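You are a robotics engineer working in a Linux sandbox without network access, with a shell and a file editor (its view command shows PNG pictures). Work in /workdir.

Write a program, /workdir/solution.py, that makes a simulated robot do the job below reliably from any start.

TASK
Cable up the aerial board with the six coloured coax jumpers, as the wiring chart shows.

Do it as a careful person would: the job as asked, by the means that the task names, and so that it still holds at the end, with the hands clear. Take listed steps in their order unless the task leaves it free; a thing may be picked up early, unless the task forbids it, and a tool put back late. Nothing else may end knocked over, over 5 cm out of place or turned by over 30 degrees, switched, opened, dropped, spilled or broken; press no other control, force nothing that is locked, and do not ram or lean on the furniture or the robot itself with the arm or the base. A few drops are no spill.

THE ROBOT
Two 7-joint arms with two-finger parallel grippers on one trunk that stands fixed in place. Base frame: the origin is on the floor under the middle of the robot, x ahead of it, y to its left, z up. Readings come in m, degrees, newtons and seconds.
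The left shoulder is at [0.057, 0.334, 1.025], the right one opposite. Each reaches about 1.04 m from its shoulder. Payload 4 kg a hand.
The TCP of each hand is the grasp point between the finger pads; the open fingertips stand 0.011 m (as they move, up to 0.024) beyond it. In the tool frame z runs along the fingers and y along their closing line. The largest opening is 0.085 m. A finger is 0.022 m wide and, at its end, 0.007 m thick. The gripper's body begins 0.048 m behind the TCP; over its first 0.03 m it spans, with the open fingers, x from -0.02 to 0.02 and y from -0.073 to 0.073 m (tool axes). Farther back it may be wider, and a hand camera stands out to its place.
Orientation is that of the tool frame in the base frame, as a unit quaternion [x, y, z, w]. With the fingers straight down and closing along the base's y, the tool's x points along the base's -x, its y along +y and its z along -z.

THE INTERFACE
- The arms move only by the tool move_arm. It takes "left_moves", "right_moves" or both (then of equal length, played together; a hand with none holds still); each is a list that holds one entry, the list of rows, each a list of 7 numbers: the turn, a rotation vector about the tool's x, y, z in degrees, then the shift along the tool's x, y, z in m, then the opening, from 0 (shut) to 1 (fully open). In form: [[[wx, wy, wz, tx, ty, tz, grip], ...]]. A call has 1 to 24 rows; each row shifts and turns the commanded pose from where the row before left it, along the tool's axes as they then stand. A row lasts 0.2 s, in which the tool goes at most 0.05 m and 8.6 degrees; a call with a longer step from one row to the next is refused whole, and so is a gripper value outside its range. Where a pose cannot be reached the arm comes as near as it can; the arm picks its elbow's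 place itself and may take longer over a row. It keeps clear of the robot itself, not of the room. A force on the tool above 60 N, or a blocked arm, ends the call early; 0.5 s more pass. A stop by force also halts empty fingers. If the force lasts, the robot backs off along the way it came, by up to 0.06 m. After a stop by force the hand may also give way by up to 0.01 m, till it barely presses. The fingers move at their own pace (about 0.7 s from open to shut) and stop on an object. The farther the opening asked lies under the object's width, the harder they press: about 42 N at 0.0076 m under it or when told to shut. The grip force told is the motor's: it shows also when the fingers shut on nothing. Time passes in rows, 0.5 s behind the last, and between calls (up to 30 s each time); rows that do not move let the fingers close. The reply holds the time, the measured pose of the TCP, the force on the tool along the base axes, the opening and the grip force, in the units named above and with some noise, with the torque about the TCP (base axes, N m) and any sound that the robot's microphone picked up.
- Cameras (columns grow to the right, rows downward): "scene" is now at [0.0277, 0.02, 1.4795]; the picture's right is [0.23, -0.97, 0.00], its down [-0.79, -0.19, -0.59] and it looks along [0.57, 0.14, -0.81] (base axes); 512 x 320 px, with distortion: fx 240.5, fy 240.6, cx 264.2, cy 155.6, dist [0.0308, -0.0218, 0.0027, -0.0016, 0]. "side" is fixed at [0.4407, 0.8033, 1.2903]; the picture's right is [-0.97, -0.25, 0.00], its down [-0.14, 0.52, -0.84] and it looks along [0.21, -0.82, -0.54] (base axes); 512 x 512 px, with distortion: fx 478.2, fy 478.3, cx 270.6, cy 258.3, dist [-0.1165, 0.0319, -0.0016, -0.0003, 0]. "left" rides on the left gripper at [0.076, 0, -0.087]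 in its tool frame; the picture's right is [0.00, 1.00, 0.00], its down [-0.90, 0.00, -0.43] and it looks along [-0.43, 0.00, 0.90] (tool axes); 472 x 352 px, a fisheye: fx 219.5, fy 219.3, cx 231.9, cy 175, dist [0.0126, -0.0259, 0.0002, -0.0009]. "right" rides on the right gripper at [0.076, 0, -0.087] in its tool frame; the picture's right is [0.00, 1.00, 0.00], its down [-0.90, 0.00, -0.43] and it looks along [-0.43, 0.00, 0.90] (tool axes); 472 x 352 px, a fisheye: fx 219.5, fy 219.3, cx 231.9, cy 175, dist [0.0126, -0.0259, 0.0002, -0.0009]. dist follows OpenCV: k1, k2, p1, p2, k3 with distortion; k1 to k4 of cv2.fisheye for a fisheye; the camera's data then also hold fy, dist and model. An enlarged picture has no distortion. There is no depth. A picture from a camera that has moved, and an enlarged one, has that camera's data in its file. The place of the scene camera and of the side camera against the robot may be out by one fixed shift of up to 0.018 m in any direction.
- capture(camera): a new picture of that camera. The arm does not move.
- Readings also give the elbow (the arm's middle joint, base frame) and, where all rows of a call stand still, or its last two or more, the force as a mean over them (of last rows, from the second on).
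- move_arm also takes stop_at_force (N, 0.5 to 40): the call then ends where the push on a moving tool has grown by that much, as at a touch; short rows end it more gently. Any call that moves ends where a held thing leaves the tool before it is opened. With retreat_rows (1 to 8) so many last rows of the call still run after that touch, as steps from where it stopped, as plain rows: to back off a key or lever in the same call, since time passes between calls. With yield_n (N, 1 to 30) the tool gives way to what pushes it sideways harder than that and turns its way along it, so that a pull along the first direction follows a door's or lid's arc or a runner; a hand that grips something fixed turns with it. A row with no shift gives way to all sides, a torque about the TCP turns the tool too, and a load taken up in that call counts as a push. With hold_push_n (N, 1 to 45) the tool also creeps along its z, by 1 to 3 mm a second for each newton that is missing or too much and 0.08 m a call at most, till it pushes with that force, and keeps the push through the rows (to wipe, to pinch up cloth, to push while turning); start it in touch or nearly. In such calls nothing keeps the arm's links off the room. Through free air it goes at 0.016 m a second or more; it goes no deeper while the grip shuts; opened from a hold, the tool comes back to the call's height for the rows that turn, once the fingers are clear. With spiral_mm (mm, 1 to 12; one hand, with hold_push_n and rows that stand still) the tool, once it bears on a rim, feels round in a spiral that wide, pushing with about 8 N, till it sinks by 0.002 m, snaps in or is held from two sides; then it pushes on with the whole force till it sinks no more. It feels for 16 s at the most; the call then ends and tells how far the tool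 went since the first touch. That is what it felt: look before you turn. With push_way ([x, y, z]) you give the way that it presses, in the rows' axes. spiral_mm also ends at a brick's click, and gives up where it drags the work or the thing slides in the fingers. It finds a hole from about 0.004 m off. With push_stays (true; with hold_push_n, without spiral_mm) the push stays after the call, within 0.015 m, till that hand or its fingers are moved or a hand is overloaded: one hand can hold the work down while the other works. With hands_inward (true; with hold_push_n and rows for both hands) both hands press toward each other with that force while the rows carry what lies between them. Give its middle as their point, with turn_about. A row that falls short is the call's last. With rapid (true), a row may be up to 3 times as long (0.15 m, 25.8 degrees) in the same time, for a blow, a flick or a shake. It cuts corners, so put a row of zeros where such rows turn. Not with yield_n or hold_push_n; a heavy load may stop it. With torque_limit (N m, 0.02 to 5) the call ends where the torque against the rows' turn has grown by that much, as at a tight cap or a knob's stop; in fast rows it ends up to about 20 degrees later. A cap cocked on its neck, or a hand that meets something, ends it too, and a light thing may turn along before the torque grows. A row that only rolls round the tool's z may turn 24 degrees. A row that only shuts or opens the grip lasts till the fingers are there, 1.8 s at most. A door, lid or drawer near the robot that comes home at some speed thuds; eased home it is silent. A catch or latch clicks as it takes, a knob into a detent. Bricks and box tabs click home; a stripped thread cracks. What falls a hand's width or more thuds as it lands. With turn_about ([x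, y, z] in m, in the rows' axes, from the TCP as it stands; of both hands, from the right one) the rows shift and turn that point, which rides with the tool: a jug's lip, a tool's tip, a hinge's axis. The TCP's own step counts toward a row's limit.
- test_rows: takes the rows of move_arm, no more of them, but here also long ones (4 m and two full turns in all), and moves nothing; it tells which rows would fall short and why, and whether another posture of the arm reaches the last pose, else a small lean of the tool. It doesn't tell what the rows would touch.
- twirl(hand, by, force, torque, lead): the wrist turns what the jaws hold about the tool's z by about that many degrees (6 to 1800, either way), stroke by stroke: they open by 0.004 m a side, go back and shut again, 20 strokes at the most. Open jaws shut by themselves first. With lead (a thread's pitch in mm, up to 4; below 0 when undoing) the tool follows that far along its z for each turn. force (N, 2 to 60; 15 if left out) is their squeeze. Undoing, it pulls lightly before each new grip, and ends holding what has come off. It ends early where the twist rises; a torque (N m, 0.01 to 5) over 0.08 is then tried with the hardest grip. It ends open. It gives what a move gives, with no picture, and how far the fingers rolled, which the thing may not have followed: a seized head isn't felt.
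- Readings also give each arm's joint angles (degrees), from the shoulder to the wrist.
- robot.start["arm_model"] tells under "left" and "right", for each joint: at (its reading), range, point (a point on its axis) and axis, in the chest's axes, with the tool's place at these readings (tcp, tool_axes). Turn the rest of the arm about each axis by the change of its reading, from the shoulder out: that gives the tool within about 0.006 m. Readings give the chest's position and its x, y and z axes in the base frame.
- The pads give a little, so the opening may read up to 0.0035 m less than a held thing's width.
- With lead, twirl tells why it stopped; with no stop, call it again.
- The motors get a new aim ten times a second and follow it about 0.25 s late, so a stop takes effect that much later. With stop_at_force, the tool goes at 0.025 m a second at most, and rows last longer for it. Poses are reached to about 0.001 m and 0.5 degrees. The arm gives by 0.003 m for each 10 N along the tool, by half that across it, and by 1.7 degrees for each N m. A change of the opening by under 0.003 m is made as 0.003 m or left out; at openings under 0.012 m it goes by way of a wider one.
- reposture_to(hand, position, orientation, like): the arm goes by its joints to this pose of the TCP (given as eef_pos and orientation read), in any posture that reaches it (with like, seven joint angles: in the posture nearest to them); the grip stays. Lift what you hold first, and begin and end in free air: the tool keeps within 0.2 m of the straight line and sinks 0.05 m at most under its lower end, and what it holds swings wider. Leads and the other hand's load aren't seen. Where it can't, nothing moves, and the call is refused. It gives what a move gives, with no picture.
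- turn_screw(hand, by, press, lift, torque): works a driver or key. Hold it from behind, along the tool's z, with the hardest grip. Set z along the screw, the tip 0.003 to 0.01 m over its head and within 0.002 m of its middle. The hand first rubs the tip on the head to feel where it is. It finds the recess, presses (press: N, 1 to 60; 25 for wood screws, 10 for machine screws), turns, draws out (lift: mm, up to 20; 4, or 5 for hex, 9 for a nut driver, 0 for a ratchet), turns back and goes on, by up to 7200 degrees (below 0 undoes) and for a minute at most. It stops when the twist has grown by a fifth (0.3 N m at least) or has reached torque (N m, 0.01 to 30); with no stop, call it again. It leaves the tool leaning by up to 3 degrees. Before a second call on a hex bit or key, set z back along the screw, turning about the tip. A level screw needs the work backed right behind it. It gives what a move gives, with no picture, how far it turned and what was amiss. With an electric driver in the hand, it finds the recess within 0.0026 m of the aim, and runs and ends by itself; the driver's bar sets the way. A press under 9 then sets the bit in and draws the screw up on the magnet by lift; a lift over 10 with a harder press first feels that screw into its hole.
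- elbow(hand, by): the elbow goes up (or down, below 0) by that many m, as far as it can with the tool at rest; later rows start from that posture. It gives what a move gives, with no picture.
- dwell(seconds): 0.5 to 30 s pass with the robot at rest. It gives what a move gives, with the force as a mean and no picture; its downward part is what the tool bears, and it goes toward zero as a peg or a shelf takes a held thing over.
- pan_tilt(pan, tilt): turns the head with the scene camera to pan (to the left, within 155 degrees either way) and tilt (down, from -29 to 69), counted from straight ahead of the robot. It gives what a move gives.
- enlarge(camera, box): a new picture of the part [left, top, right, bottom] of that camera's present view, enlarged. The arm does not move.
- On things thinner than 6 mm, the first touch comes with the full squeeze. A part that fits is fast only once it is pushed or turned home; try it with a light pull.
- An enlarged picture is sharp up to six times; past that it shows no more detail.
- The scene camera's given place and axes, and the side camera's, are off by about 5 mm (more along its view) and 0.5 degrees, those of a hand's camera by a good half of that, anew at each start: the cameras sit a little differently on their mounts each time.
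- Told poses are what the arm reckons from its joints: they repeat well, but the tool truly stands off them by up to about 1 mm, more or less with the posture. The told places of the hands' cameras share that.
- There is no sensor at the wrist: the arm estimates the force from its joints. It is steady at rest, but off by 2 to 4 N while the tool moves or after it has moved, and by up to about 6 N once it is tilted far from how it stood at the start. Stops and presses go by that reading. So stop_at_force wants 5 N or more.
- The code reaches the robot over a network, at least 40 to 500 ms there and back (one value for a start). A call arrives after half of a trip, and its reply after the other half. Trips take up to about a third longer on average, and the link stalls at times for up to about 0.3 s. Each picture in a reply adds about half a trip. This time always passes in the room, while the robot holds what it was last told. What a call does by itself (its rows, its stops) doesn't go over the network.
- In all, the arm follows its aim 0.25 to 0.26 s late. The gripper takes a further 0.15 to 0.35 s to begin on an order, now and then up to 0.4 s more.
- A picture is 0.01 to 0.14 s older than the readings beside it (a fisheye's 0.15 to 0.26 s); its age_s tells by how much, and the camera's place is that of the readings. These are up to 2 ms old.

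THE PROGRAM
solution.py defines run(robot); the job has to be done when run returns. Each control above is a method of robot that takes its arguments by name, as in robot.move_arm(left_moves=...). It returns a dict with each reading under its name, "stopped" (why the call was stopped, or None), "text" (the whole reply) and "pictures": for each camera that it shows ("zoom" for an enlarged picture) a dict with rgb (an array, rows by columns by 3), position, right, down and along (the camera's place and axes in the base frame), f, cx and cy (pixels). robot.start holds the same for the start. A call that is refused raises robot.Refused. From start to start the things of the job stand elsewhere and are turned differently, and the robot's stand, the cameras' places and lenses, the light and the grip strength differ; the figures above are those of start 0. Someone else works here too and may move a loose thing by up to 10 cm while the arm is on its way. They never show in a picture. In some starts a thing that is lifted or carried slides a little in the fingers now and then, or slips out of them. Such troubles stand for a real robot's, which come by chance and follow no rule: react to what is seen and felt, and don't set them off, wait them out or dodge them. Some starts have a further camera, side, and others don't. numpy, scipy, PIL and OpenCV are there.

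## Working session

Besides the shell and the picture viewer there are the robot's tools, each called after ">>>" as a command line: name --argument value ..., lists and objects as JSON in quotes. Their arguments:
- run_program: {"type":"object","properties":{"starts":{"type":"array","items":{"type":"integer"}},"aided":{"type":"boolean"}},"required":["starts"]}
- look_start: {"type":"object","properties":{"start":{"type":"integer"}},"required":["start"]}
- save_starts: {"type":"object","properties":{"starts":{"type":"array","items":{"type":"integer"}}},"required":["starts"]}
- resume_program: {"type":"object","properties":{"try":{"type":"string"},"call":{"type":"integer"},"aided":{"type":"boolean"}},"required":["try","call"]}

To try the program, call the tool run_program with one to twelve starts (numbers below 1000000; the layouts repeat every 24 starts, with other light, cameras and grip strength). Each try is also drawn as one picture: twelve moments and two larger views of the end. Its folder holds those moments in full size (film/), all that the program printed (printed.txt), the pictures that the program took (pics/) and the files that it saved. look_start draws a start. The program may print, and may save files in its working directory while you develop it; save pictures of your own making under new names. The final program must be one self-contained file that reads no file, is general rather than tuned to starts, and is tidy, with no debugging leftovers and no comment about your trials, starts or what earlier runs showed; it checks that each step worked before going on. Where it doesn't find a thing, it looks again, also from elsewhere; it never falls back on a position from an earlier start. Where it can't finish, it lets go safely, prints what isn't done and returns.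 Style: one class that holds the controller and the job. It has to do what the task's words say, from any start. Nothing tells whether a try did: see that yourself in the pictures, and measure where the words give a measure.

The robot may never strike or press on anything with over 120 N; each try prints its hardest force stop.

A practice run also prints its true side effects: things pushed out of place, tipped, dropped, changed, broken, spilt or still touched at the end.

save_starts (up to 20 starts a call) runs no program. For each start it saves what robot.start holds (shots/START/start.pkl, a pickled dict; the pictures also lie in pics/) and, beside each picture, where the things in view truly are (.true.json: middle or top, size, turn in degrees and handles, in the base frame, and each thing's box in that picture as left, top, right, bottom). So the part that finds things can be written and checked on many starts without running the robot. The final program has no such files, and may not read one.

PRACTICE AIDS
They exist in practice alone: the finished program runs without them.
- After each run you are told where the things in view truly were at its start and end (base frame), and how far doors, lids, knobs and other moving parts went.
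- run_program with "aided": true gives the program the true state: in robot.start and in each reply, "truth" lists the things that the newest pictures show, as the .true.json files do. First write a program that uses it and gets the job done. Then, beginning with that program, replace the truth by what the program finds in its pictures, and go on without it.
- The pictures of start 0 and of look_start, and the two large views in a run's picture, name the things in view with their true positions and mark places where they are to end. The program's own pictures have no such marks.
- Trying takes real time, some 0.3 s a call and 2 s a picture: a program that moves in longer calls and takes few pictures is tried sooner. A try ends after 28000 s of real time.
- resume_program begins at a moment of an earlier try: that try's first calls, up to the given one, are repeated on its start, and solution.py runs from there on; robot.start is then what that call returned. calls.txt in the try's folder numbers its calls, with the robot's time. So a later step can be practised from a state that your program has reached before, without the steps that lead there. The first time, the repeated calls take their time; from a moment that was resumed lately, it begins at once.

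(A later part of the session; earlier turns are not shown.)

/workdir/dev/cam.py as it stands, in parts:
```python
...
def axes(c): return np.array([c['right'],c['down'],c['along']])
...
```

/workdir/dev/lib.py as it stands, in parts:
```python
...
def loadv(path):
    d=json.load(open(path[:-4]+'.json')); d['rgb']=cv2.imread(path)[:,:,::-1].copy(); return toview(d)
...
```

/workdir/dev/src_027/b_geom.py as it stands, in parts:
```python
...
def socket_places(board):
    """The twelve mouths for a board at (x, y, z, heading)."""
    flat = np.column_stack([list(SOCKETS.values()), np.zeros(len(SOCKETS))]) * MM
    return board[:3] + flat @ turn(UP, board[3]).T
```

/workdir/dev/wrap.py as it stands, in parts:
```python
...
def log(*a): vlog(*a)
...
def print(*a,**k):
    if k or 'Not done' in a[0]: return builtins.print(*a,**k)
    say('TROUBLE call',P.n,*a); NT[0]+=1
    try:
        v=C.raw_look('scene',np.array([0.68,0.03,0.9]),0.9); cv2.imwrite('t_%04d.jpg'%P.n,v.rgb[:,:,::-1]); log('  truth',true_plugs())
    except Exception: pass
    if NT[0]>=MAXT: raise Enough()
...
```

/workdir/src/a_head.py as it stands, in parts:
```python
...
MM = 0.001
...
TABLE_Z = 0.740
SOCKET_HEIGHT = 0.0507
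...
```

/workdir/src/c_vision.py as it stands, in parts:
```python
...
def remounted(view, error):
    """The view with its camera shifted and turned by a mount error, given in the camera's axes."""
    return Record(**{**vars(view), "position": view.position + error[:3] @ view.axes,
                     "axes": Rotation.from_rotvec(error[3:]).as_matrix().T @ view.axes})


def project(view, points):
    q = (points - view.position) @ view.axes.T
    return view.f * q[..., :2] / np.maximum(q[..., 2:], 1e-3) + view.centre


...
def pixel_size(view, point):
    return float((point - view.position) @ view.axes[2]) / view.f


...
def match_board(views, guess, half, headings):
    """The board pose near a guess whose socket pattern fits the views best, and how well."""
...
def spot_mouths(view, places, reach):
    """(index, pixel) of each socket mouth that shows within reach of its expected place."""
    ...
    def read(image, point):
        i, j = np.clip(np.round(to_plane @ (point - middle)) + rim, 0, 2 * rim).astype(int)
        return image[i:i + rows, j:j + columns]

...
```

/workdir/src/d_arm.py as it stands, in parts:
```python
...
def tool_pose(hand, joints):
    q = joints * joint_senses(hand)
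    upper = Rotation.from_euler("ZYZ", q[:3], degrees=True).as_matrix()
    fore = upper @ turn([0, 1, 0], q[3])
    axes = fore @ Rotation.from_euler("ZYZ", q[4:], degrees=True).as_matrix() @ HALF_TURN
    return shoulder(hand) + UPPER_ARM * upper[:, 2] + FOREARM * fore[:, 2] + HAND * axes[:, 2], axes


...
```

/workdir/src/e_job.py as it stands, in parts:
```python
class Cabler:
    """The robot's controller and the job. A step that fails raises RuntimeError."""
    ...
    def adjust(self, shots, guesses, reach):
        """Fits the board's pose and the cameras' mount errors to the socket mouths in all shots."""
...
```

```bash
cd /workdir; ls runs | tail -30; ls runs/030_start1 | head -30; ls runs/030_start1/pics | head -60; cat dev/lib.py; cat dev/mont.py
```

```text
012_start7
012_start8
012_start9
013_start4
014_start4
015_start4
016_start4
017_start4
017_start5
018_start5
019_start5
020_start4
020_start5
021_start4
021_start5
022_start5
023_start5
024_start4
024_start5
025_start5
026_start5
027_start5
027_start6
028_start5
029_start5
030_start1
030_start11
030_start5
030_start8
031_start11
calls.txt
film
film.png
log.txt
pics
printed.txt
solution.py
t_0039.jpg
t_0076.jpg
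t_0113.jpg
000_left.json
000_left.png
000_right.json
000_right.png
000_scene.json
000_scene.png
000_side.json
000_side.png
005_scene.json
005_scene.png
006_zoom.json
006_zoom.png
007_zoom.json
007_zoom.png
008_zoom.json
008_zoom.png
009_zoom.json
009_zoom.png
010_zoom.json
010_zoom.png
011_zoom.json
011_zoom.png
015_zoom.json
015_zoom.png
019_zoom.json
019_zoom.png
023_zoom.json
023_zoom.png
027_zoom.json
027_zoom.png
033_zoom.json
033_zoom.png
037_zoom.json
037_zoom.png
041_zoom.json
041_zoom.png
045_zoom.json
045_zoom.png
048_zoom.json
048_zoom.png
051_scene.json
051_scene.png
052_zoom.json
052_zoom.png
053_zoom.json
053_zoom.png
054_zoom.json
054_zoom.png
055_zoom.json
055_zoom.png
056_zoom.json
056_zoom.png
057_zoom.json
057_zoom.png
061_zoom.json
061_zoom.png
065_zoom.json
065_zoom.png
069_zoom.json
069_zoom.png
import sys,json,pickle,glob,time
exec(''.join(open(f).read() for f in sorted(glob.glob('/workdir/src/[a-d]_*.py'))))
np.set_printoptions(precision=3,suppress=True,linewidth=200)
def toview(d):
    return Record(rgb=d['rgb'],position=np.array(d['position'],float),axes=np.array([d['right'],d['down'],d['along']],float),f=d['f'],centre=np.array([d['cx'],d['cy']]))
def loadv(path):
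    d=json.load(open(path[:-4]+'.json')); d['rgb']=cv2.imread(path)[:,:,::-1].copy(); return toview(d)
def draw(view,plugs,crop=None,size=256,held=False,text=None):
    k=1; im=view.rgb[:,:,::-1].copy(); o=np.zeros(2)
    if crop is not None:
        c=project(view,plugs[0].middle); h=crop/pixel_size(view,plugs[0].middle); k=size/(2*h); o=c-h
        im=cv2.warpAffine(im,np.array([[k,0,-k*o[0]],[0,k,-k*o[1]]]),(size,size),flags=cv2.INTER_CUBIC)
    for p in plugs:
        P,N=plug_outline(p.middle[None],p.axis[None],view.position,held)
        for u in (project(view,P[0])-o)*k: cv2.circle(im,(int(u[0]*16),int(u[1]*16)),12,(255,0,255),-1,cv2.LINE_AA,4)
    if text: cv2.putText(im,text,(3,14),0,0.45,(0,0,255),1)
    return im
def sheet(ims,cols,out='/workdir/v/m.png'):
    ims=list(ims)
    while len(ims)%cols: ims.append(np.zeros_like(ims[0]))
    cv2.imwrite(out,np.vstack([np.hstack(ims[r:r+cols]) for r in range(0,len(ims),cols)]))
def loadp(f):
    d=pickle.load(open(f,'rb')); d['view']=Record(**d['view']); return Record(**d)
import sys,cv2,numpy as np
out=sys.argv[1]; cols=int(sys.argv[2]); S=int(sys.argv[3]); fs=sys.argv[4:]
ims=[]
for f in fs:
    im=cv2.imread(f); k=S/max(im.shape[:2]); im=cv2.resize(im,None,fx=k,fy=k,interpolation=cv2.INTER_CUBIC if k>1 else cv2.INTER_AREA)
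    cv2.putText(im,f.split('/')[-1][:-4],(4,16),0,0.5,(0,0,255),1); ims.append(im)
H=max(i.shape[0] for i in ims); W=max(i.shape[1] for i in ims)
ims=[cv2.copyMakeBorder(i,0,H-i.shape[0],0,W-i.shape[1],0) for i in ims]
while len(ims)%cols: ims.append(np.zeros_like(ims[0]))
cv2.imwrite(out,np.vstack([np.hstack(ims[r:r+cols]) for r in range(0,len(ims),cols)]))
```

```bash
cd /workdir; p=runs/030_start1/pics; python dev/mont.py v/m.png 4 480 $p/015_zoom.png $p/019_zoom.png $p/023_zoom.png $p/027_zoom.png $p/033_zoom.png $p/037_zoom.png $p/041_zoom.png $p/045_zoom.png; cat runs/030_start1/log.txt | grep -v "   move\|reposture" | cut -c1-200 | head
```

```text
38 68 TROUBLE call 38 Looking round: the right camera saw too few sockets
39 68   truth []
75 143 TROUBLE call 75 Looking round: the right camera saw too few sockets
76 143   truth []
112 219 TROUBLE call 112 Looking round: the right camera saw too few sockets
113 219   truth []
113 219 end: calls 113 clock 219.0 seated 0
```

View /workdir/v/m.png

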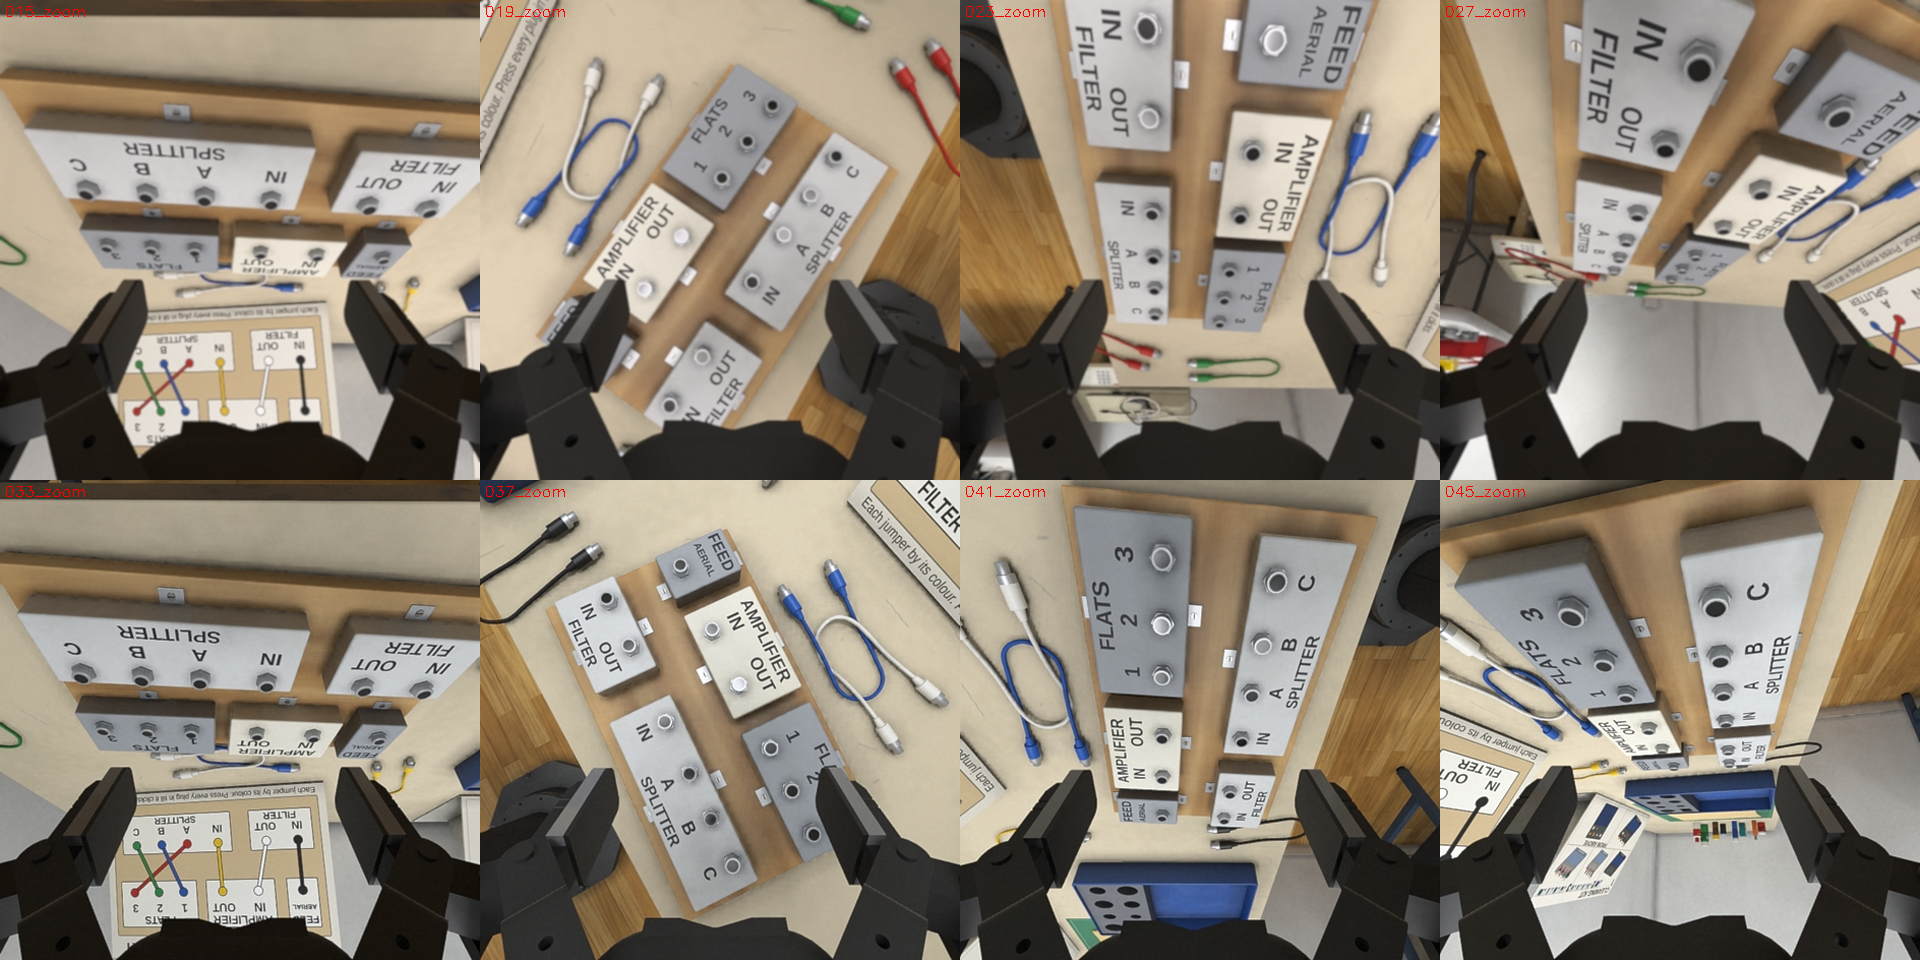

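```bash
cd /workdir; cat > dev/t_survey2.py <<'EOF'
import sys; sys.path.insert(0,'/workdir/dev')
from lib import *
exec(open('/workdir/src/e_job.py').read())
def shots_of(run):
    calls=open(run+'/calls.txt').read().split('\n')
    fs=sorted(glob.glob(run+'/pics/*_zoom.png'))[:14]
    return [(('scene' if k<6 else 'left' if k<10 else 'right'),loadv(f)) for k,f in enumerate(fs)]
for run in sys.argv[1:]:
    shots=shots_of(run)
    guess=np.array([0.65,0.03,TABLE_Z+SOCKET_HEIGHT,0])
    board,fit=match_board([v for c,v in shots[:6]],guess,(0.17,0.22),np.arange(-30,30.5))
    gs=[(board,0) if c=='scene' else match_board([v],board,(0.04,0.04),[-2,-1,0,1,2]) for c,v in shots]
    print(run,board,round(fit,1))
    for (c,v),(g,f) in zip(shots,gs):
        if c!='scene': print('  ',c,np.round((g-board)*[1000,1000,1000,1],1),round(f,1),[i for i,_ in spot_mouths(v,socket_places(g),0.005)])
    C=Cabler.__new__(Cabler); C.board=board; C.mount_error={n:np.zeros(6) for n in('scene','left','right')}
    guesses=[g for g,_ in gs]
    try:
        for reach in (0.005,0.002):
            C.adjust(shots,guesses,reach); guesses=[C.board]*len(shots)
            print('  ',C.board,[len(spot_mouths(remounted(v,C.mount_error[c]),socket_places(C.board),0.002)) for c,v in shots])
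        print({k:np.round(v*1000,1) for k,v in C.mount_error.items()})
    except RuntimeError as e: print(e)
EOF
python dev/t_survey2.py runs/030_start1 runs/030_start8
```

```text
runs/030_start1 [ 0.602  0.021  0.791 -4.   ] 6.9
   left [-10.   5.   0.   0.] 5.4 [0, 1, 2, 3, 4, 5, 6, 7, 8, 9, 10, 11]
   left [-9. -2.  0.  0.] 3.9 [3, 4, 5, 6, 8, 11]
   left [-5.  4.  0.  0.] 5.5 [0, 1, 2, 3, 4, 5, 6, 8, 9, 10, 11]
   left [-7.  4.  0.  0.] 4.5 [0, 1, 2, 6, 7, 8, 9]
   right [-8.  0.  0.  0.] 6.9 [0, 1, 2, 3, 4, 5, 6, 7, 8, 9, 10, 11]
   right [-9.  5.  0.  0.] 5.5 [0, 1, 3, 4, 5, 6, 7, 8, 9, 10, 11]
   right [-4.  7.  0.  0.] 5.4 [0, 1, 2, 3, 5, 6, 7, 8, 9, 10, 11]
   right [-1.  7.  0. -1.] 5.6 [0, 2, 3, 4, 5, 6, 7, 8, 9, 10, 11]
the right camera saw too few sockets
runs/030_start8 [ 0.611 -0.016  0.791  5.   ] 6.8
   left [-13.  17.   0.  -1.] 5.8 [0, 1, 2, 3, 4, 5, 6, 7, 8, 9, 10, 11]
   left [-12.  13.   0.   0.] 3.7 [0, 3, 4, 5, 6, 8, 11]
   left [-10.  16.   0.   0.] 5.6 [1, 2, 3, 4, 5, 6, 8, 9, 10, 11]
   left [-10.  18.   0.   0.] 5.2 [0, 1, 2, 3, 6, 7, 8, 9, 10]
   right [-14.  15.   0.   0.] 6.0 [0, 1, 2, 3, 4, 5, 6, 7, 8, 9, 10, 11]
   right [-11.  18.   0.   0.] 4.6 [0, 1, 3, 4, 6, 7, 8, 9, 10, 11]
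   right [-11.  14.   0.   0.] 4.9 [0, 1, 2, 3, 4, 5, 6, 7, 8, 9, 10, 11]
   right [-13.  13.   0.   1.] 4.5 [2, 3, 4, 5, 8, 9, 10, 11]
   [ 0.599 -0.001  0.792  5.074] [0, 9, 2, 1, 6, 6, 12, 8, 10, 9, 12, 10, 12, 9]
   [ 0.599 -0.001  0.792  5.055] [0, 9, 2, 1, 6, 6, 12, 8, 10, 9, 12, 10, 12, 9]
{'scene': array([-6.5,  6.5,  3.8, -1.7, -9.5, -5.2]), 'left': array([-2. ,  2.8,  3.5,  2.4,  1.4, -4.8]), 'right': array([ 0.5,  2.2, -6.4, -1.4, -0.7,  5.3])}
```

```bash
cd /workdir; cat > dev/t_survey3.py <<'EOF'
import sys; sys.path.insert(0,'/workdir/dev')
from lib import *
exec(open('/workdir/dev/t_survey2.py').read().split('for run in')[0])
run=sys.argv[1]
shots=shots_of(run)
guess=np.array([0.65,0.03,TABLE_Z+SOCKET_HEIGHT,0])
board,fit=match_board([v for c,v in shots[:6]],guess,(0.17,0.22),np.arange(-30,30.5))
guesses=[board if c=='scene' else match_board([v],board,(0.04,0.04),[-2,-1,0,1,2])[0] for c,v in shots]
seen=[]
for (camera,view),g in zip(shots,guesses):
    m=spot_mouths(view,socket_places(g),0.005)
    if m: seen.append((camera,view,[a[0] for a in m],np.array([a[1] for a in m])))
cameras=['scene','left','right']
def misfits(x):
    places, errors = socket_places(x[:4]), dict(zip(cameras, x[4:].reshape(-1, 6)))
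    return [(project(remounted(view, errors[camera]), places[index]) - pixels)* pixel_size(view, places.mean(0)) / MM for camera, view, index, pixels in seen]
def residuals(x): return np.concatenate([m.ravel() for m in misfits(x)] + [30 * x[4:]])
start=np.concatenate([board,np.zeros(18)])
r=least_squares(residuals,start,loss="soft_l1", f_scale=0.4, x_scale=[MM] * 3 + [0.3] + [MM] * 18)
print(r.status,r.nfev,r.cost,r.x[:4],r.x[4:].reshape(3,6)*1000)
for m,s in zip(misfits(r.x),seen): print(s[0],np.round(np.median(m,0),1),np.round(np.hypot(*m.T),1))
EOF
python dev/t_survey3.py runs/030_start1; python dev/t_survey3.py runs/030_start8; sed -n 1,50p runs/030_start1/log.txt | cut -c1-200
```

```text
2 21 35.78031599913891 [ 0.595  0.024  0.794 -4.081] [[-5.124  3.419  7.235 -0.739  2.728  0.352]
 [-0.788  4.562 -3.004  3.893 -3.27  -7.726]
 [ 3.005  2.441 -2.791  5.074  0.56  -4.536]]
scene [-0. -0.] [0. 0.]
scene [-0.  0.] [0.  0.1 0.1 0.1 0.1 0.1 0.  0.1 0.  0.1 0.  0.1]
scene [-0.  0.] [0.1 0.1 0.  0.1]
scene [0.1 0.3] [0.3]
scene [ 0.  -0.1] [0.2 0.  0.1 0.1 0.2 0.1]
scene [-0.1  0.1] [0.1 0.2]
left [0.1 0.9] [1.3 0.9 0.9 0.5 0.5 0.9 1.7 1.6 1.2 1.1 1.  1.2]
left [-2.1 -0.1] [2.1 2.1 1.9 2.9 2.4 2.1]
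left [-0.  -0.8] [1.8 1.  0.8 0.5 0.3 0.4 1.8 1.  0.9 0.6 0.5]
left [0.4 0.1] [0.4 0.4 0.7 0.4 0.3 0.5 0.8]
right [-0.4  2.1] [2.1 1.9 1.8 1.7 1.5 1.4 2.4 2.6 2.5 2.3 2.3 2. ]
right [-0.6  0.3] [0.7 0.8 0.8 0.8 0.8 0.6 0.4 0.5 0.6 0.6 0.9]
right [ 0.2 -1.7] [1.5 1.6 1.7 2.  3.3 1.3 1.4 1.6 1.9 2.3 3. ]
right [ 1.6 -0.2] [1.9 1.8 1.6 1.6 1.4 1.8 1.8 1.6 1.3 1.1 0.7]
2 20 16.906021993857408 [ 0.599 -0.001  0.792  5.074] [[ -6.005   6.465   3.757  -1.733 -10.104  -5.563]
 [ -2.192   2.867   3.491   2.675   2.088  -5.138]
 [  0.456   2.189  -6.345  -1.252  -0.647   4.998]]
scene [0. 0.] [0.1 0.  0.1 0.1 0.  0.  0.1 0.  0. ]
scene [-0.  0.] [0. 0.]
scene [-0.  -0.2] [0.2]
scene [0. 0.] [0.1 0.  0.1 0.1 0.1 0. ]
scene [-0.  -0.1] [0.1 0.1 0.1 1.4 0.2 0.1]
left [1.3 0.1] [0.4 0.8 1.  1.2 1.3 1.3 0.3 0.9 1.5 1.6 1.8 2. ]
left [-0.   0.8] [0.5 0.9 0.8 1.  0.2 0.5 1. ]
left [-0.6 -0.6] [1.  1.1 0.8 0.8 0.8 1.4 0.7 0.8 0.7 0.6]
left [-0.1  0.1] [0.5 0.3 0.3 0.3 0.5 0.2 0.1 0.2 0.3]
right [-0.8  0.5] [1.1 0.8 0.8 0.7 0.7 0.7 1.7 1.4 1.1 1.  0.9 1. ]
right [ 0.5 -0.1] [0.4 0.6 0.6 0.7 0.5 0.4 0.4 0.5 0.9 0.7]
right [ 0.2 -0.7] [0.4 0.5 0.7 0.7 1.1 1.6 0.2 0.4 0.6 0.8 0.9 1.1]
right [-0.1  0.2] [0.3 0.2 0.2 0.1 0.4 0.3 0.2 0.4]
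1 3    reposture left [0.47 0.42 1.12] [-26.  15. -20.  76.   5.  90.  97.] [-25.  16. -18.  76.   5.  90.  98.]
2 6    reposture right [ 0.47 -0.42  1.12] [-26.  15. -20.  76.   5.  90.  97.] [-28.  16. -21.  75.   6.  90.  97.]
11 13    reposture left [0.529 0.001 0.906] [ 34.  33. -19.  99.  55.  41.  91.] [ 33.  33. -20. 100.  56.  41.  91.]
14 19    reposture left [0.617 0.038 0.945] [  8.  35. -18.  87. -14.  37.  49.] [  6.  36. -20.  86. -12.  37.  49.]
17 29    reposture left [0.641 0.071 0.935] [  15.   47.   -9.   56.   -5.   72. -110.] [  15.   48.   -9.   56.   -5.   73. -109.]
20 33    reposture left [0.608 0.123 0.89 ] [ -3.  40. -11.  93. -45.  43. -76.] [ -4.  41. -11.  93. -45.  43. -76.]
23 36    move left 4 [0.6087, 0.1227, 1.0002] [ -2.  32.  -7.  85. -39.  57. -88.] [1.7, 0.4, -1.6] 0.0853
24 39    reposture left [0.47 0.42 1.12] [-26.  15. -20.  76.   5.  90. -83.] [-26.  16. -18.  75.   5.  90. -82.]
25 42    reposture right [ 0.528 -0.     0.907] [ 34.  33. -19.  99.  55.  41.  91.] [ 33.  33. -20. 100.  55.  41.  91.]
28 48    reposture right [ 0.617 -0.038  0.946] [  8.  35. -18.  86. -14.  37.  49.] [  7.  35. -18.  86. -14.  37.  49.]
31 58    reposture right [ 0.641 -0.071  0.936] [  15.   47.   -9.   56.   -5.   72. -110.] [  14.   47.  -10.   57.   -4.   72. -109.]
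34 62    reposture right [ 0.608 -0.123  0.89 ] [ -3.  40. -11.  93. -45.  43. -76.] [ -4.  40. -11.  93. -44.  43. -76.]
37 65    move right 4 [0.6076, -0.1234, 1.0002] [ -2.  32.  -7.  85. -39.  57. -88.] [-0.7, -0.5, -0.4] 0.0853
38 68    reposture right [ 0.47 -0.42  1.12] [-26.  15. -20.  76.   5.  90. -83.] [-26.  15. -18.  76.   5.  90. -82.]
38 68 TROUBLE call 38 Looking round: the right camera saw too few sockets
39 68   truth []
48 82    reposture left [0.529 0.001 0.906] [ 34.  33. -19.  99.  55.  41.  91.] [ 32.  33. -20. 100.  56.  41.  91.]
51 88    reposture left [0.617 0.038 0.945] [  8.  35. -18.  87. -14.  37.  49.] [  6.  36. -20.  86. -12.  37.  49.]
54 98    reposture left [0.641 0.071 0.935] [  15.   47.   -9.   56.   -5.   72. -110.] [  15.   48.   -8.   56.   -6.   72. -109.]
57 102    reposture left [0.608 0.123 0.89 ] [ -3.  40. -11.  93. -45.  43. -76.] [ -4.  40. -10.  93. -46.  44. -75.]
60 105    move left 4 [0.6082, 0.1228, 0.9999] [ -1.  32.  -6.  85. -40.  57. -88.] [0.9, 1.1, 0.0] 0.0853
61 108    reposture left [0.47 0.42 1.12] [-26.  15. -20.  76.   5.  90. -83.] [-26.  16. -18.  75.   5.  90. -82.]
62 118    reposture right [ 0.528 -0.     0.907] [ 34.  33. -19.  99.  55.  41.  91.] [ 33.  33. -20. 100.  55.  41.  92.]
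65 123    reposture right [ 0.617 -0.038  0.946] [  8.  35. -18.  86. -14.  37.  49.] [  6.  36. -19.  86. -14.  37.  49.]
68 133    reposture right [ 0.641 -0.071  0.936] [  15.   47.   -9.   56.   -5.   72. -110.] [  14.   47.  -10.   57.   -4.   72. -109.]
71 138    reposture right [ 0.608 -0.123  0.89 ] [ -3.  40. -11.  93. -45.  43. -76.] [ -4.  40. -11.  93. -45.  44. -76.]
74 140    move right 4 [0.6074, -0.1231, 1.001] [ -2.  32.  -7.  85. -39.  57. -89.] [-0.2, -2.1, -0.6] 0.0853
75 143    reposture right [ 0.47 -0.42  1.12] [-26.  15. -20.  76.   5.  90. -83.] [-26.  16. -19.  76.   5.  90. -82.]
75 143 TROUBLE call 75 Looking round: the right camera saw too few sockets
76 143   truth []
85 158    reposture left [0.53  0.001 0.906] [ 34.  33. -19.  99.  55.  41.  92.] [ 33.  33. -20. 100.  56.  41.  91.]
88 164    reposture left [0.618 0.038 0.945] [  8.  35. -18.  86. -14.  37.  49.] [  7.  36. -19.  86. -13.  37.  49.]
91 174    reposture left [0.642 0.071 0.935] [  15.   48.   -9.   56.   -5.   73. -110.] [  14.   48.   -9.   56.   -5.   72. -109.]
94 178    reposture left [0.609 0.123 0.89 ] [ -3.  40. -11.  93. -45.  43. -76.] [ -4.  40. -10.  93. -45.  44. -76.]
97 181    move left 4 [0.6092, 0.1238, 0.9998] [ -1.  32.  -6.  85. -40.  57. -88.] [1.5, 0.8, -1.9] 0.0853
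98 184    reposture left [0.47 0.42 1.12] [-26.  15. -20.  76.   5.  90. -83.] [-26.  16. -19.  75.   5.  90. -82.]
99 193    reposture right [ 0.529 -0.     0.907] [ 34.  33. -19.  99.  55.  41.  91.] [ 33.  33. -20.  99.  55.  41.  92.]
102 199    reposture right [ 0.618 -0.038  0.946] [  8.  35. -18.  86. -14.  37.  49.] [  7.  36. -18.  86. -14.  37.  50.]
105 209    reposture right [ 0.642 -0.071  0.936] [  15.   47.   -9.   56.   -5.   73. -110.] [  14.   48.  -10.   56.   -4.   72. -109.]
108 213    reposture right [ 0.609 -0.123  0.89 ] [ -3.  40. -11.  93. -45.  43. -76.] [ -4.  40. -10.  93. -45.  44. -76.]
111 216    move right 4 [0.6085, -0.1237, 1.0001] [ -1.  32.  -6.  85. -39.  57. -89.] [-0.1, -0.2, 1.0] 0.0853
112 219    reposture right [ 0.47 -0.42  1.12] [-26.  15. -20.  76.   5.  90. -83.] [-26.  16. -18.  75.   5.  90. -82.]
112 219 TROUBLE call 112 Looking round: the right camera saw too few sockets
113 219   truth []
113 219 end: calls 113 clock 219.0 seated 0
```

```bash
cd /workdir; cat >> dev/t_survey3.py <<'EOF'
x=r.x
errs=dict(zip(cameras,x[4:].reshape(3,6)))
for camera,view,index,pixels in seen:
    if camera=='scene': continue
    places=socket_places(x[:4])
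    def res(e): return np.concatenate([((project(remounted(view,e[:6]),places[index])-view.centre)*(1+e[6])+view.centre-pixels).ravel()*pixel_size(view,places.mean(0))/MM,10*e[:6],[1000*e[6]]])
    q=least_squares(res,np.zeros(7),loss='soft_l1',f_scale=0.3,x_scale=MM)
    print(camera,np.round(q.x*1000,1),np.round(np.hypot(*q.fun[:-7].reshape(-1,2).T),1))
EOF
python dev/t_survey3.py runs/030_start1 | tail -8; python dev/t_survey3.py runs/030_start8 | tail -8; cat runs/030_start1/pics/033_zoom.json; echo; sed -n 25,36p runs/030_start1/calls.txt | cut -c1-200
```

```text
left [-2.3  5.6 -1.9  4.6  2.4 -3.1 -0. ] [0.  0.1 0.1 0.1 0.1 0.1 0.  0.1 0.1 0.1 0.  0.1]
left [-3.8  2.8 -3.3 -2.  -0.8 -5.7 -0. ] [0.1 0.  0.1 0.  0.  0.1]
left [-2.2  2.7 -3.2  0.2  1.6 -5.   0. ] [0.2 0.2 0.1 0.1 0.  0.2 0.2 0.2 0.  0.1 0.1]
left [-1.9  3.7 -3.  -0.2  2.8 -3.4  0. ] [0.  0.2 0.  0.1 0.  0.1 0.2]
right [-0.3  3.5 -2.   1.8  9.8 -2.3 -0. ] [0.1 0.1 0.1 0.  0.  0.1 0.  0.1 0.  0.  0.1 0. ]
right [-0.1  2.2 -2.4  3.9  9.6 -3.8 -0. ] [0.1 0.2 0.  0.1 0.1 0.1 0.1 0.2 0.1 0.2 0. ]
right [ 1.2  1.6 -3.7  8.3  7.5 -2.7  0. ] [0.1 0.1 0.1 0.1 0.2 0.1 0.2 0.1 0.1 0.1 0.1]
right [ 1.6  2.3 -2.4  5.7 11.4 -1.7  0. ] [0.  0.1 0.1 0.1 0.1 0.1 0.  0.2 0.1 0.  0.1]
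left [-0.2  3.4  4.6  4.7 -0.5 -6.2 -0. ] [0.1 0.1 0.1 0.  0.1 0.  0.2 0.1 0.1 0.1 0.1 0. ]
left [-1.2  3.6  4.3  2.9 -1.6 -4.9  0. ] [0.1 0.1 0.1 0.1 0.1 0.1 0.1]
left [-2.3  1.9  3.5  1.7  0.3 -5.1  0. ] [0.1 0.2 0.  0.1 0.1 0.1 0.2 0.2 0.1 0.1]
left [-2.   2.2  3.7 -0.3  0.8 -5.2  0. ] [0.2 0.1 0.1 0.2 0.4 0.3 0.1 0.2 0.1]
right [ 0.   2.9 -5.7 -0.4 -1.9  3.3 -0. ] [0.1 0.2 0.1 0.1 0.1 0.  0.1 0.  0.  0.  0.1 0.1]
right [ 1.7  0.9 -6.9 -5.5 -3.2  5.  -0. ] [0.1 0.1 0.1 0.1 0.1 0.1 0.1 0.1 0.2 0. ]
right [-0.3  0.6 -6.4 -4.3  2.8  7.4  0. ] [0.1 0.1 0.  0.2 0.1 0.3 0.  0.  0.1 0.  0.1 0.1]
right [-0.3  1.5 -6.3 -4.8  1.9  6.4  0. ] [0.1 0.  0.1 0.  0.  0.1 0.1 0.1]
{"position": [0.4174, 0.0006, 0.9439], "right": [0.0035, 1.0, 0.0013], "down": [0.5665, -0.003, 0.8241], "along": [0.8241, -0.0021, -0.5665], "f": 282.3, "cx": 235.6, "cy": 235.8, "age_s": 0.23}
25 42.4 s reposture_to
26 43.5 s dwell
27 43.6 s enlarge
28 48.0 s reposture_to
29 49.1 s dwell
30 49.2 s enlarge
31 58.1 s reposture_to
32 59.2 s dwell
33 59.3 s enlarge
34 62.3 s reposture_to
35 63.4 s dwell
36 63.5 s enlarge
```

```bash
cd /workdir; cat > dev/t_survey4.py <<'EOF'
import sys,re; sys.path.insert(0,'/workdir/dev')
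from lib import *
exec(open('/workdir/dev/t_survey2.py').read().split('for run in')[0])
cameras=['scene','left','right']
def moved(view,R,t): # rigid world motion
    return Record(**{**vars(view),'position':R@view.position+t,'axes':view.axes@R.T})
for run in sys.argv[1:]:
    shots=shots_of(run)
    J=[np.array(re.findall(r'\[([^\]]*)\]',l)[2].split(),float) for l in open(run+'/log.txt') if 'reposture' in l and '0.47 ' not in l][:8]
    J=[None]*6+J
    guess=np.array([0.65,0.03,TABLE_Z+SOCKET_HEIGHT,0])
    board,fit=match_board([v for c,v in shots[:6]],guess,(0.17,0.22),np.arange(-30,30.5))
    guesses=[board if c=='scene' else match_board([v],board,(0.04,0.04),[-2,-1,0,1,2])[0] for c,v in shots]
    seen=[]
    for (camera,view),g,j in zip(shots,guesses,J):
        m=spot_mouths(view,socket_places(g),0.005)
        if m: seen.append((camera,view,[a[0] for a in m],np.array([a[1] for a in m]),j))
    print(run)
    for model in ('rigid','joints','nuis'):
        n={'rigid':0,'joints':14,'nuis':48}[model]
        def misfits(x):
            places, errors = socket_places(x[:4]), dict(zip(cameras, x[4:22].reshape(-1, 6))); out=[];k=0
            for camera,view,index,pixels,j in seen:
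                v=remounted(view,errors[camera])
                if j is not None:
                    if model=='joints':
                        d=x[22:].reshape(2,7)[cameras.index(camera)-1]
                        p0,a0=tool_pose(camera,j); p1,a1=tool_pose(camera,j+np.degrees(d)); R=a1@a0.T; v=moved(v,R,p1-R@p0)
                    if model=='nuis': v=remounted(v,x[22+6*k:28+6*k]); k+=1
                out.append((project(v,places[index])-pixels)*pixel_size(view,places.mean(0))/MM)
            return out
        w={'rigid':np.zeros(0),'joints':np.full(14,0.12/0.002),'nuis':np.tile([0.12/0.0007]*3+[0.12/0.002]*3,8)}[model]
        def residuals(x): return np.concatenate([m.ravel() for m in misfits(x)] + [25 * x[4:22], w*x[22:]])
        r=least_squares(residuals,np.concatenate([board,np.zeros(18+n)]),loss="soft_l1", f_scale=0.4, x_scale=[MM] * 3 + [0.3] + [MM] * (18+n))
        print(' ',model,'%.1f'%r.cost,r.x[:4]*[1000,1000,1000,1],np.round(r.x[10:22]*1000,1),np.round([np.median(np.hypot(*m.T)) for m,s in zip(misfits(r.x),seen) if s[0]!='scene'],1))
        if model=='joints': print('     ',np.round(r.x[22:]*1000,1))
EOF
python dev/t_survey4.py runs/030_start1 runs/030_start8 runs/030_start5 runs/030_start11 runs/027_start6
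```

```text
runs/030_start1
  rigid 35.7 [594.591  23.809 793.753  -4.08 ] [-0.8  4.6 -3.   3.9 -3.3 -7.8  3.   2.5 -2.8  5.1  0.6 -4.6] [1.  2.1 0.8 0.4 2.1 0.7 1.7 1.6]
  joints 1.3 [595.199  23.921 791.5    -4.272] [-2.   3.4 -1.9  1.2 -2.2  0.5  1.1  0.3 -0.3  2.8  5.6  3. ] [0.1 0.1 0.1 0.1 0.1 0.2 0.1 0.1]
      [-2.4  3.7 -0.  -3.  -0.1  0.3 -0.2 -0.5 -1.9 -1.   1.4  5.6  1.  -0.4]
  nuis 1.0 [594.182  23.768 793.233  -4.18 ] [-2.3  3.4 -2.6  0.8  0.3 -3.   1.   2.  -2.4  4.5  8.  -1.2] [0.1 0.1 0.1 0.1 0.1 0.1 0.1 0.1]
runs/030_start8
  rigid 16.9 [599.204  -0.746 792.444   5.079] [-2.2  2.9  3.5  2.7  2.2 -5.2  0.4  2.2 -6.3 -1.2 -0.6  4.9] [1.3 0.8 0.8 0.3 0.9 0.6 0.7 0.2]
  joints 1.8 [599.509  -2.334 791.513   5.028] [-1.6  1.9  5.5  1.3 -0.2 -4.5  0.2  1.6 -6.7 -2.8  1.5  2.1] [0.2 0.2 0.1 0.1 0.1 0.1 0.1 0.1]
      [-0.1 -0.5 -0.8  0.3 -0.1  0.1 -0.8 -3.5  2.9 -0.3 -2.3  0.1  2.6 -0.9]
  nuis 1.4 [598.915  -0.988 792.781   4.95 ] [-1.3  2.9  3.8  1.9 -1.3 -3.8  0.6  1.6 -6.8 -3.5 -1.   6.6] [0.1 0.1 0.1 0.1 0.1 0.1 0.1 0.1]
runs/030_start5
  rigid 17.0 [621.259  78.999 790.956   0.641] [-1.1 -1.6 -3.9 -3.5  1.1  2.9 -1.6  1.6 -5.6 -0.6  2.6  6.9] [0.3 1.8 0.4 0.6 0.4 1.1 0.3 0.8]
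  joints 3.0 [621.62   78.63  790.994   0.642] [ 0.2 -1.4 -4.2 -3.5 -1.   1.1 -0.2  1.8 -6.2  0.  -1.   4.8] [0.1 0.1 0.1 0.1 0.1 0.1 0.1 0.1]
      [ 3.2  0.9  1.4 -0.9  0.8  0.9 -1.1  0.1  1.8  1.8 -3.1 -1.2  0.9 -0.4]
  nuis 2.7 [621.138  79.108 791.594   0.685] [-0.1 -0.7 -4.3 -1.6 -1.4  1.3 -0.2  2.1 -6.1  0.1 -1.8  5.9] [0.1 0.2 0.1 0.1 0.1 0.1 0.1 0.1]
runs/030_start11
  rigid 23.7 [628.747 -46.168 792.57   -0.451] [-0.5  0.  -3.2 -1.7  3.6  1.   1.6  3.6 -5.3 -1.7 -1.8 -0.9] [1.  0.6 0.6 0.8 1.1 1.2 0.8 0.2]
  joints 3.5 [628.346 -45.97  791.854  -0.345] [ 0.6 -0.6 -2.4 -2.2  0.  -2.   1.3  2.2 -4.1 -4.2  0.3 -1.3] [0.1 0.1 0.1 0.1 0.1 0.1 0.1 0.1]
      [ 1.1 -1.   1.8  1.6  0.2  1.2 -0.3 -1.9 -1.  -1.2  0.2  0.6  1.   0.7]
  nuis 3.2 [628.328 -46.069 792.901  -0.312] [ 0.2  0.2 -3.2 -1.4  1.1 -2.1  1.2  3.  -5.4 -4.5  0.3 -1.9] [0.1 0.1 0.1 0.1 0.1 0.1 0.1 0.1]
runs/027_start6
  rigid 14.5 [590.18   13.213 792.327   3.202] [ 2.7 -0.2 -5.2  3.1  4.6  2.8  2.   3.5 -1.7  0.4  0.7 -6.9] [0.9 0.3 0.9 0.2 1.2 0.5 0.6 0.1]
  joints 1.0 [591.023  12.033 791.28    3.071] [ 3.5 -1.2 -3.5  2.5  1.8  3.9  1.5  2.6 -0.4  0.   2.6 -6.3] [0.1 0.1 0.1 0.1 0.1 0.1 0.1 0.1]
      [ 0.5 -0.1 -0.1 -1.1  0.6  0.5 -0.3 -2.7 -1.7  1.   1.6 -0.4  0.1  0.5]
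  nuis 0.7 [590.427  13.354 792.183   3.17 ] [ 3.5 -0.7 -4.9  1.7  1.9  2.8  1.6  3.4 -1.4  0.3  1.4 -5.7] [0.1 0.1 0.1 0.1 0.  0.1 0.1 0.1]
```

```bash
cd /workdir; cat dev/h3.py; grep -v "   move\|reposture" runs/031_start11/log.txt | cut -c1-170 | head -70; cat dev/ed.py; cat dev/t_probe.py
```

```text
def HOOK(C):
    hand='left'; name='SPLITTER IN'; D=[]
    mouth=C.find_mouth(hand,name)
    C.move({hand: C.over(hand, mouth, 0.025)}, speed=0.08, rest=2); C.check_grip(hand)
    def rec(tag,aim):
        p,R=C.pose(hand); F=np.array(C.now[hand+'_force']); T=np.array(C.now[hand+'_wrist_torque'])
        D.append((tag,aim,p,R,F,T,np.array(C.now[hand+'_joint angles'])))
        log('  rec',tag,'defl',np.round((p-aim[0])*1000,1),np.round(np.degrees(Rotation.from_matrix(R@aim[1].T).as_rotvec()),2),'F',F,'T',T,'h %.1f'%((C.held_plug(hand).middle[2]-mouth[2]-SEATED)*1000),[t for t in true_plugs() if t[0][0]<0.67])
    for off in ([-0.004,0,0],):
        C.move({hand: C.over(hand, mouth+off, 0.013)}, 0.0007, speed=0.05,rest=3)
        aim=list(C.pose(hand)); rec('free',aim)
        def go(d):
            p,R=C.pose(hand); C.shift({hand:(p+np.array(d),R)},speed=0.02,rest=3); aim[0]=aim[0]+d; rec(str(d),tuple(aim))
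        for d in ([0,0,-0.006],[0,0,-0.005],[0,0,-0.005],[-0.002,0,0],[-0.002,0,0],[0,0.002,0],[0,0.002,0],[0,0,-0.005],[0.002,-0.002,0.005],[0.002,-0.002,0.005],[0,0,0.011]): go(np.array(d))
    dump('rec.pkl',D)
215 325   held left [ 6.1 -1.8 18.9] ang 50.1 True score 0.42 tilt 2 err [-3.9 -2.8  2.8] tilt 1
218 330   rec free defl [0. 0. 0.] [0. 0. 0.] F [-0.6  0.8 -0.4] T [ 0.01  0.17 -0.08] h 13.3 [(array([ 0.628, -0.045,  0.816]), 2)]
219 331   rec [ 0.     0.    -0.006] defl [ 0.4 -0.3  1.7] [-0.   -0.26  0.  ] F [1.3 0.8 3.1] T [-0.08  0.11 -0.12] h 9.0 [(array([ 0.629, -0.045,  0.811]), 2)]
220 333   rec [ 0.     0.    -0.005] defl [ 0.4 -0.3  5. ] [-0.05 -0.51  0.1 ] F [-0.6  1.2  7.4] T [0.01 0.15 0.01] h 7.4 [(array([ 0.629, -0.045,  0.81 ]), 2)]
221 334   rec [ 0.     0.    -0.005] defl [ 0.  -0.4  8.1] [-0.1  -0.77  0.21] F [-2.6  2.1 12.5] T [0.08 0.15 0.  ] h 5.5 [(array([ 0.629, -0.045,  0.808]), 2)]
222 336   rec [-0.002  0.     0.   ] defl [ 1.8 -0.4  8. ] [-0.21 -1.02  0.16] F [ 0.7  1.  11.7] T [ 0.05  0.05 -0.03] h 5.5 [(array([ 0.628, -0.045,  0.808]), 2)]
223 337   rec [-0.002  0.     0.   ] defl [ 3.7 -0.3  8. ] [-0.21 -1.13  0.16] F [ 2.7  0.3 11. ] T [ 0.   -0.01 -0.03] h 5.5 [(array([ 0.628, -0.045,  0.808]), 3)]
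224 339   rec [0.    0.002 0.   ] defl [ 3.3 -1.9  8. ] [-0.47 -1.13 -0.09] F [ 3.7 -1.9 10.4] T [-0.06  0.   -0.04] h 5.5 [(array([ 0.628, -0.045,  0.808]), 3)]
225 340   rec [0.    0.002 0.   ] defl [ 2.5 -3.6  7.9] [-0.63 -1.12 -0.29] F [ 5.2 -4.8  8.1] T [-0.11 -0.1  -0.07] h 5.4 [(array([ 0.627, -0.044,  0.808]), 5)]
226 342   rec [ 0.     0.    -0.005] defl [ 2.3 -3.6 12.7] [-0.68 -1.38 -0.18] F [ 1.5 -3.  14.9] T [-0.03 -0.12 -0.03] h 5.2 [(array([ 0.627, -0.044,  0.808]), 6)]
227 343   rec [ 0.002 -0.002  0.005] defl [ 0.7 -1.9  7.8] [-0.26 -0.77  0.01] F [ 0.  -1.5 10.1] T [0.05 0.   0.01] h 5.2 [(array([ 0.628, -0.045,  0.807]), 5)]
228 345   rec [ 0.002 -0.002  0.005] defl [-0.8  0.   2.8] [-0.   -0.26  0.  ] F [-0.6  0.7  4.8] T [ 0.08  0.11 -0.03] h 5.1 [(array([ 0.628, -0.045,  0.808]), 4)]
229 347   rec [0.    0.    0.011] defl [ 0.1 -0.4  0.1] [0. 0. 0.] F [-1.3  0.8 -1.8] T [-0.02 -0.16 -0.13] h 13.4 [(array([ 0.629, -0.045,  0.816]), 4)]
229 347 end: calls 229 clock 346.7 seated 3
def sub(path, pairs):
    s=open(path).read()
    for a,b in pairs:
        assert s.count(a)==1,(s.count(a),a)
        s=s.replace(a,b)
    open(path,'w').write(s)
def between(path,start,end,new):
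    s=open(path).read(); a=s.index(start); b=s.index(end,a) if end else len(s)
    open(path,'w').write(s[:a]+new+s[b:])
A,B,V,D,J=['/workdir/src/'+n for n in ('a_head.py','b_geom.py','c_vision.py','d_arm.py','e_job.py')]
W='/workdir/dev/wrap.py'
import sys,re,numpy as np
for d in sys.argv[1:]:
    out=[]
    for l in open(f'runs/{d}/log.txt'):
        m=re.search(r'plug_in (\w+) (.*)',l)
        if m: cur=dict(hand=m[1],name=m[2],n=0,held='');out.append(cur);continue
        if not out: continue
        m=re.search(r'held \w+ \[(.*?)\] ang (\S+) (\w+) score (\S+) tilt (\d+) ?(.*)',l)
        if m and not cur['held']: cur['held']=' '.join(m[1].split())+' a'+m[2]+' s'+m[4]+' '+m[6]
        m=re.search(r'press (\S+) left (\S+) \[(.*?)\] mouth \[(.*?)\] off \[(.*?)\]',l)
        if m:
            cur['n']+=m[1]=='0.0125'; cur['last']=(m[2],m[3].split()[-1],' '.join(m[4].split()[:2]),' '.join(m[5].split()))
    for c in out: print(d[-7:],c['hand'][0],c['name'][:13].ljust(13),c['n'],c['held'],c.get('last'))
```

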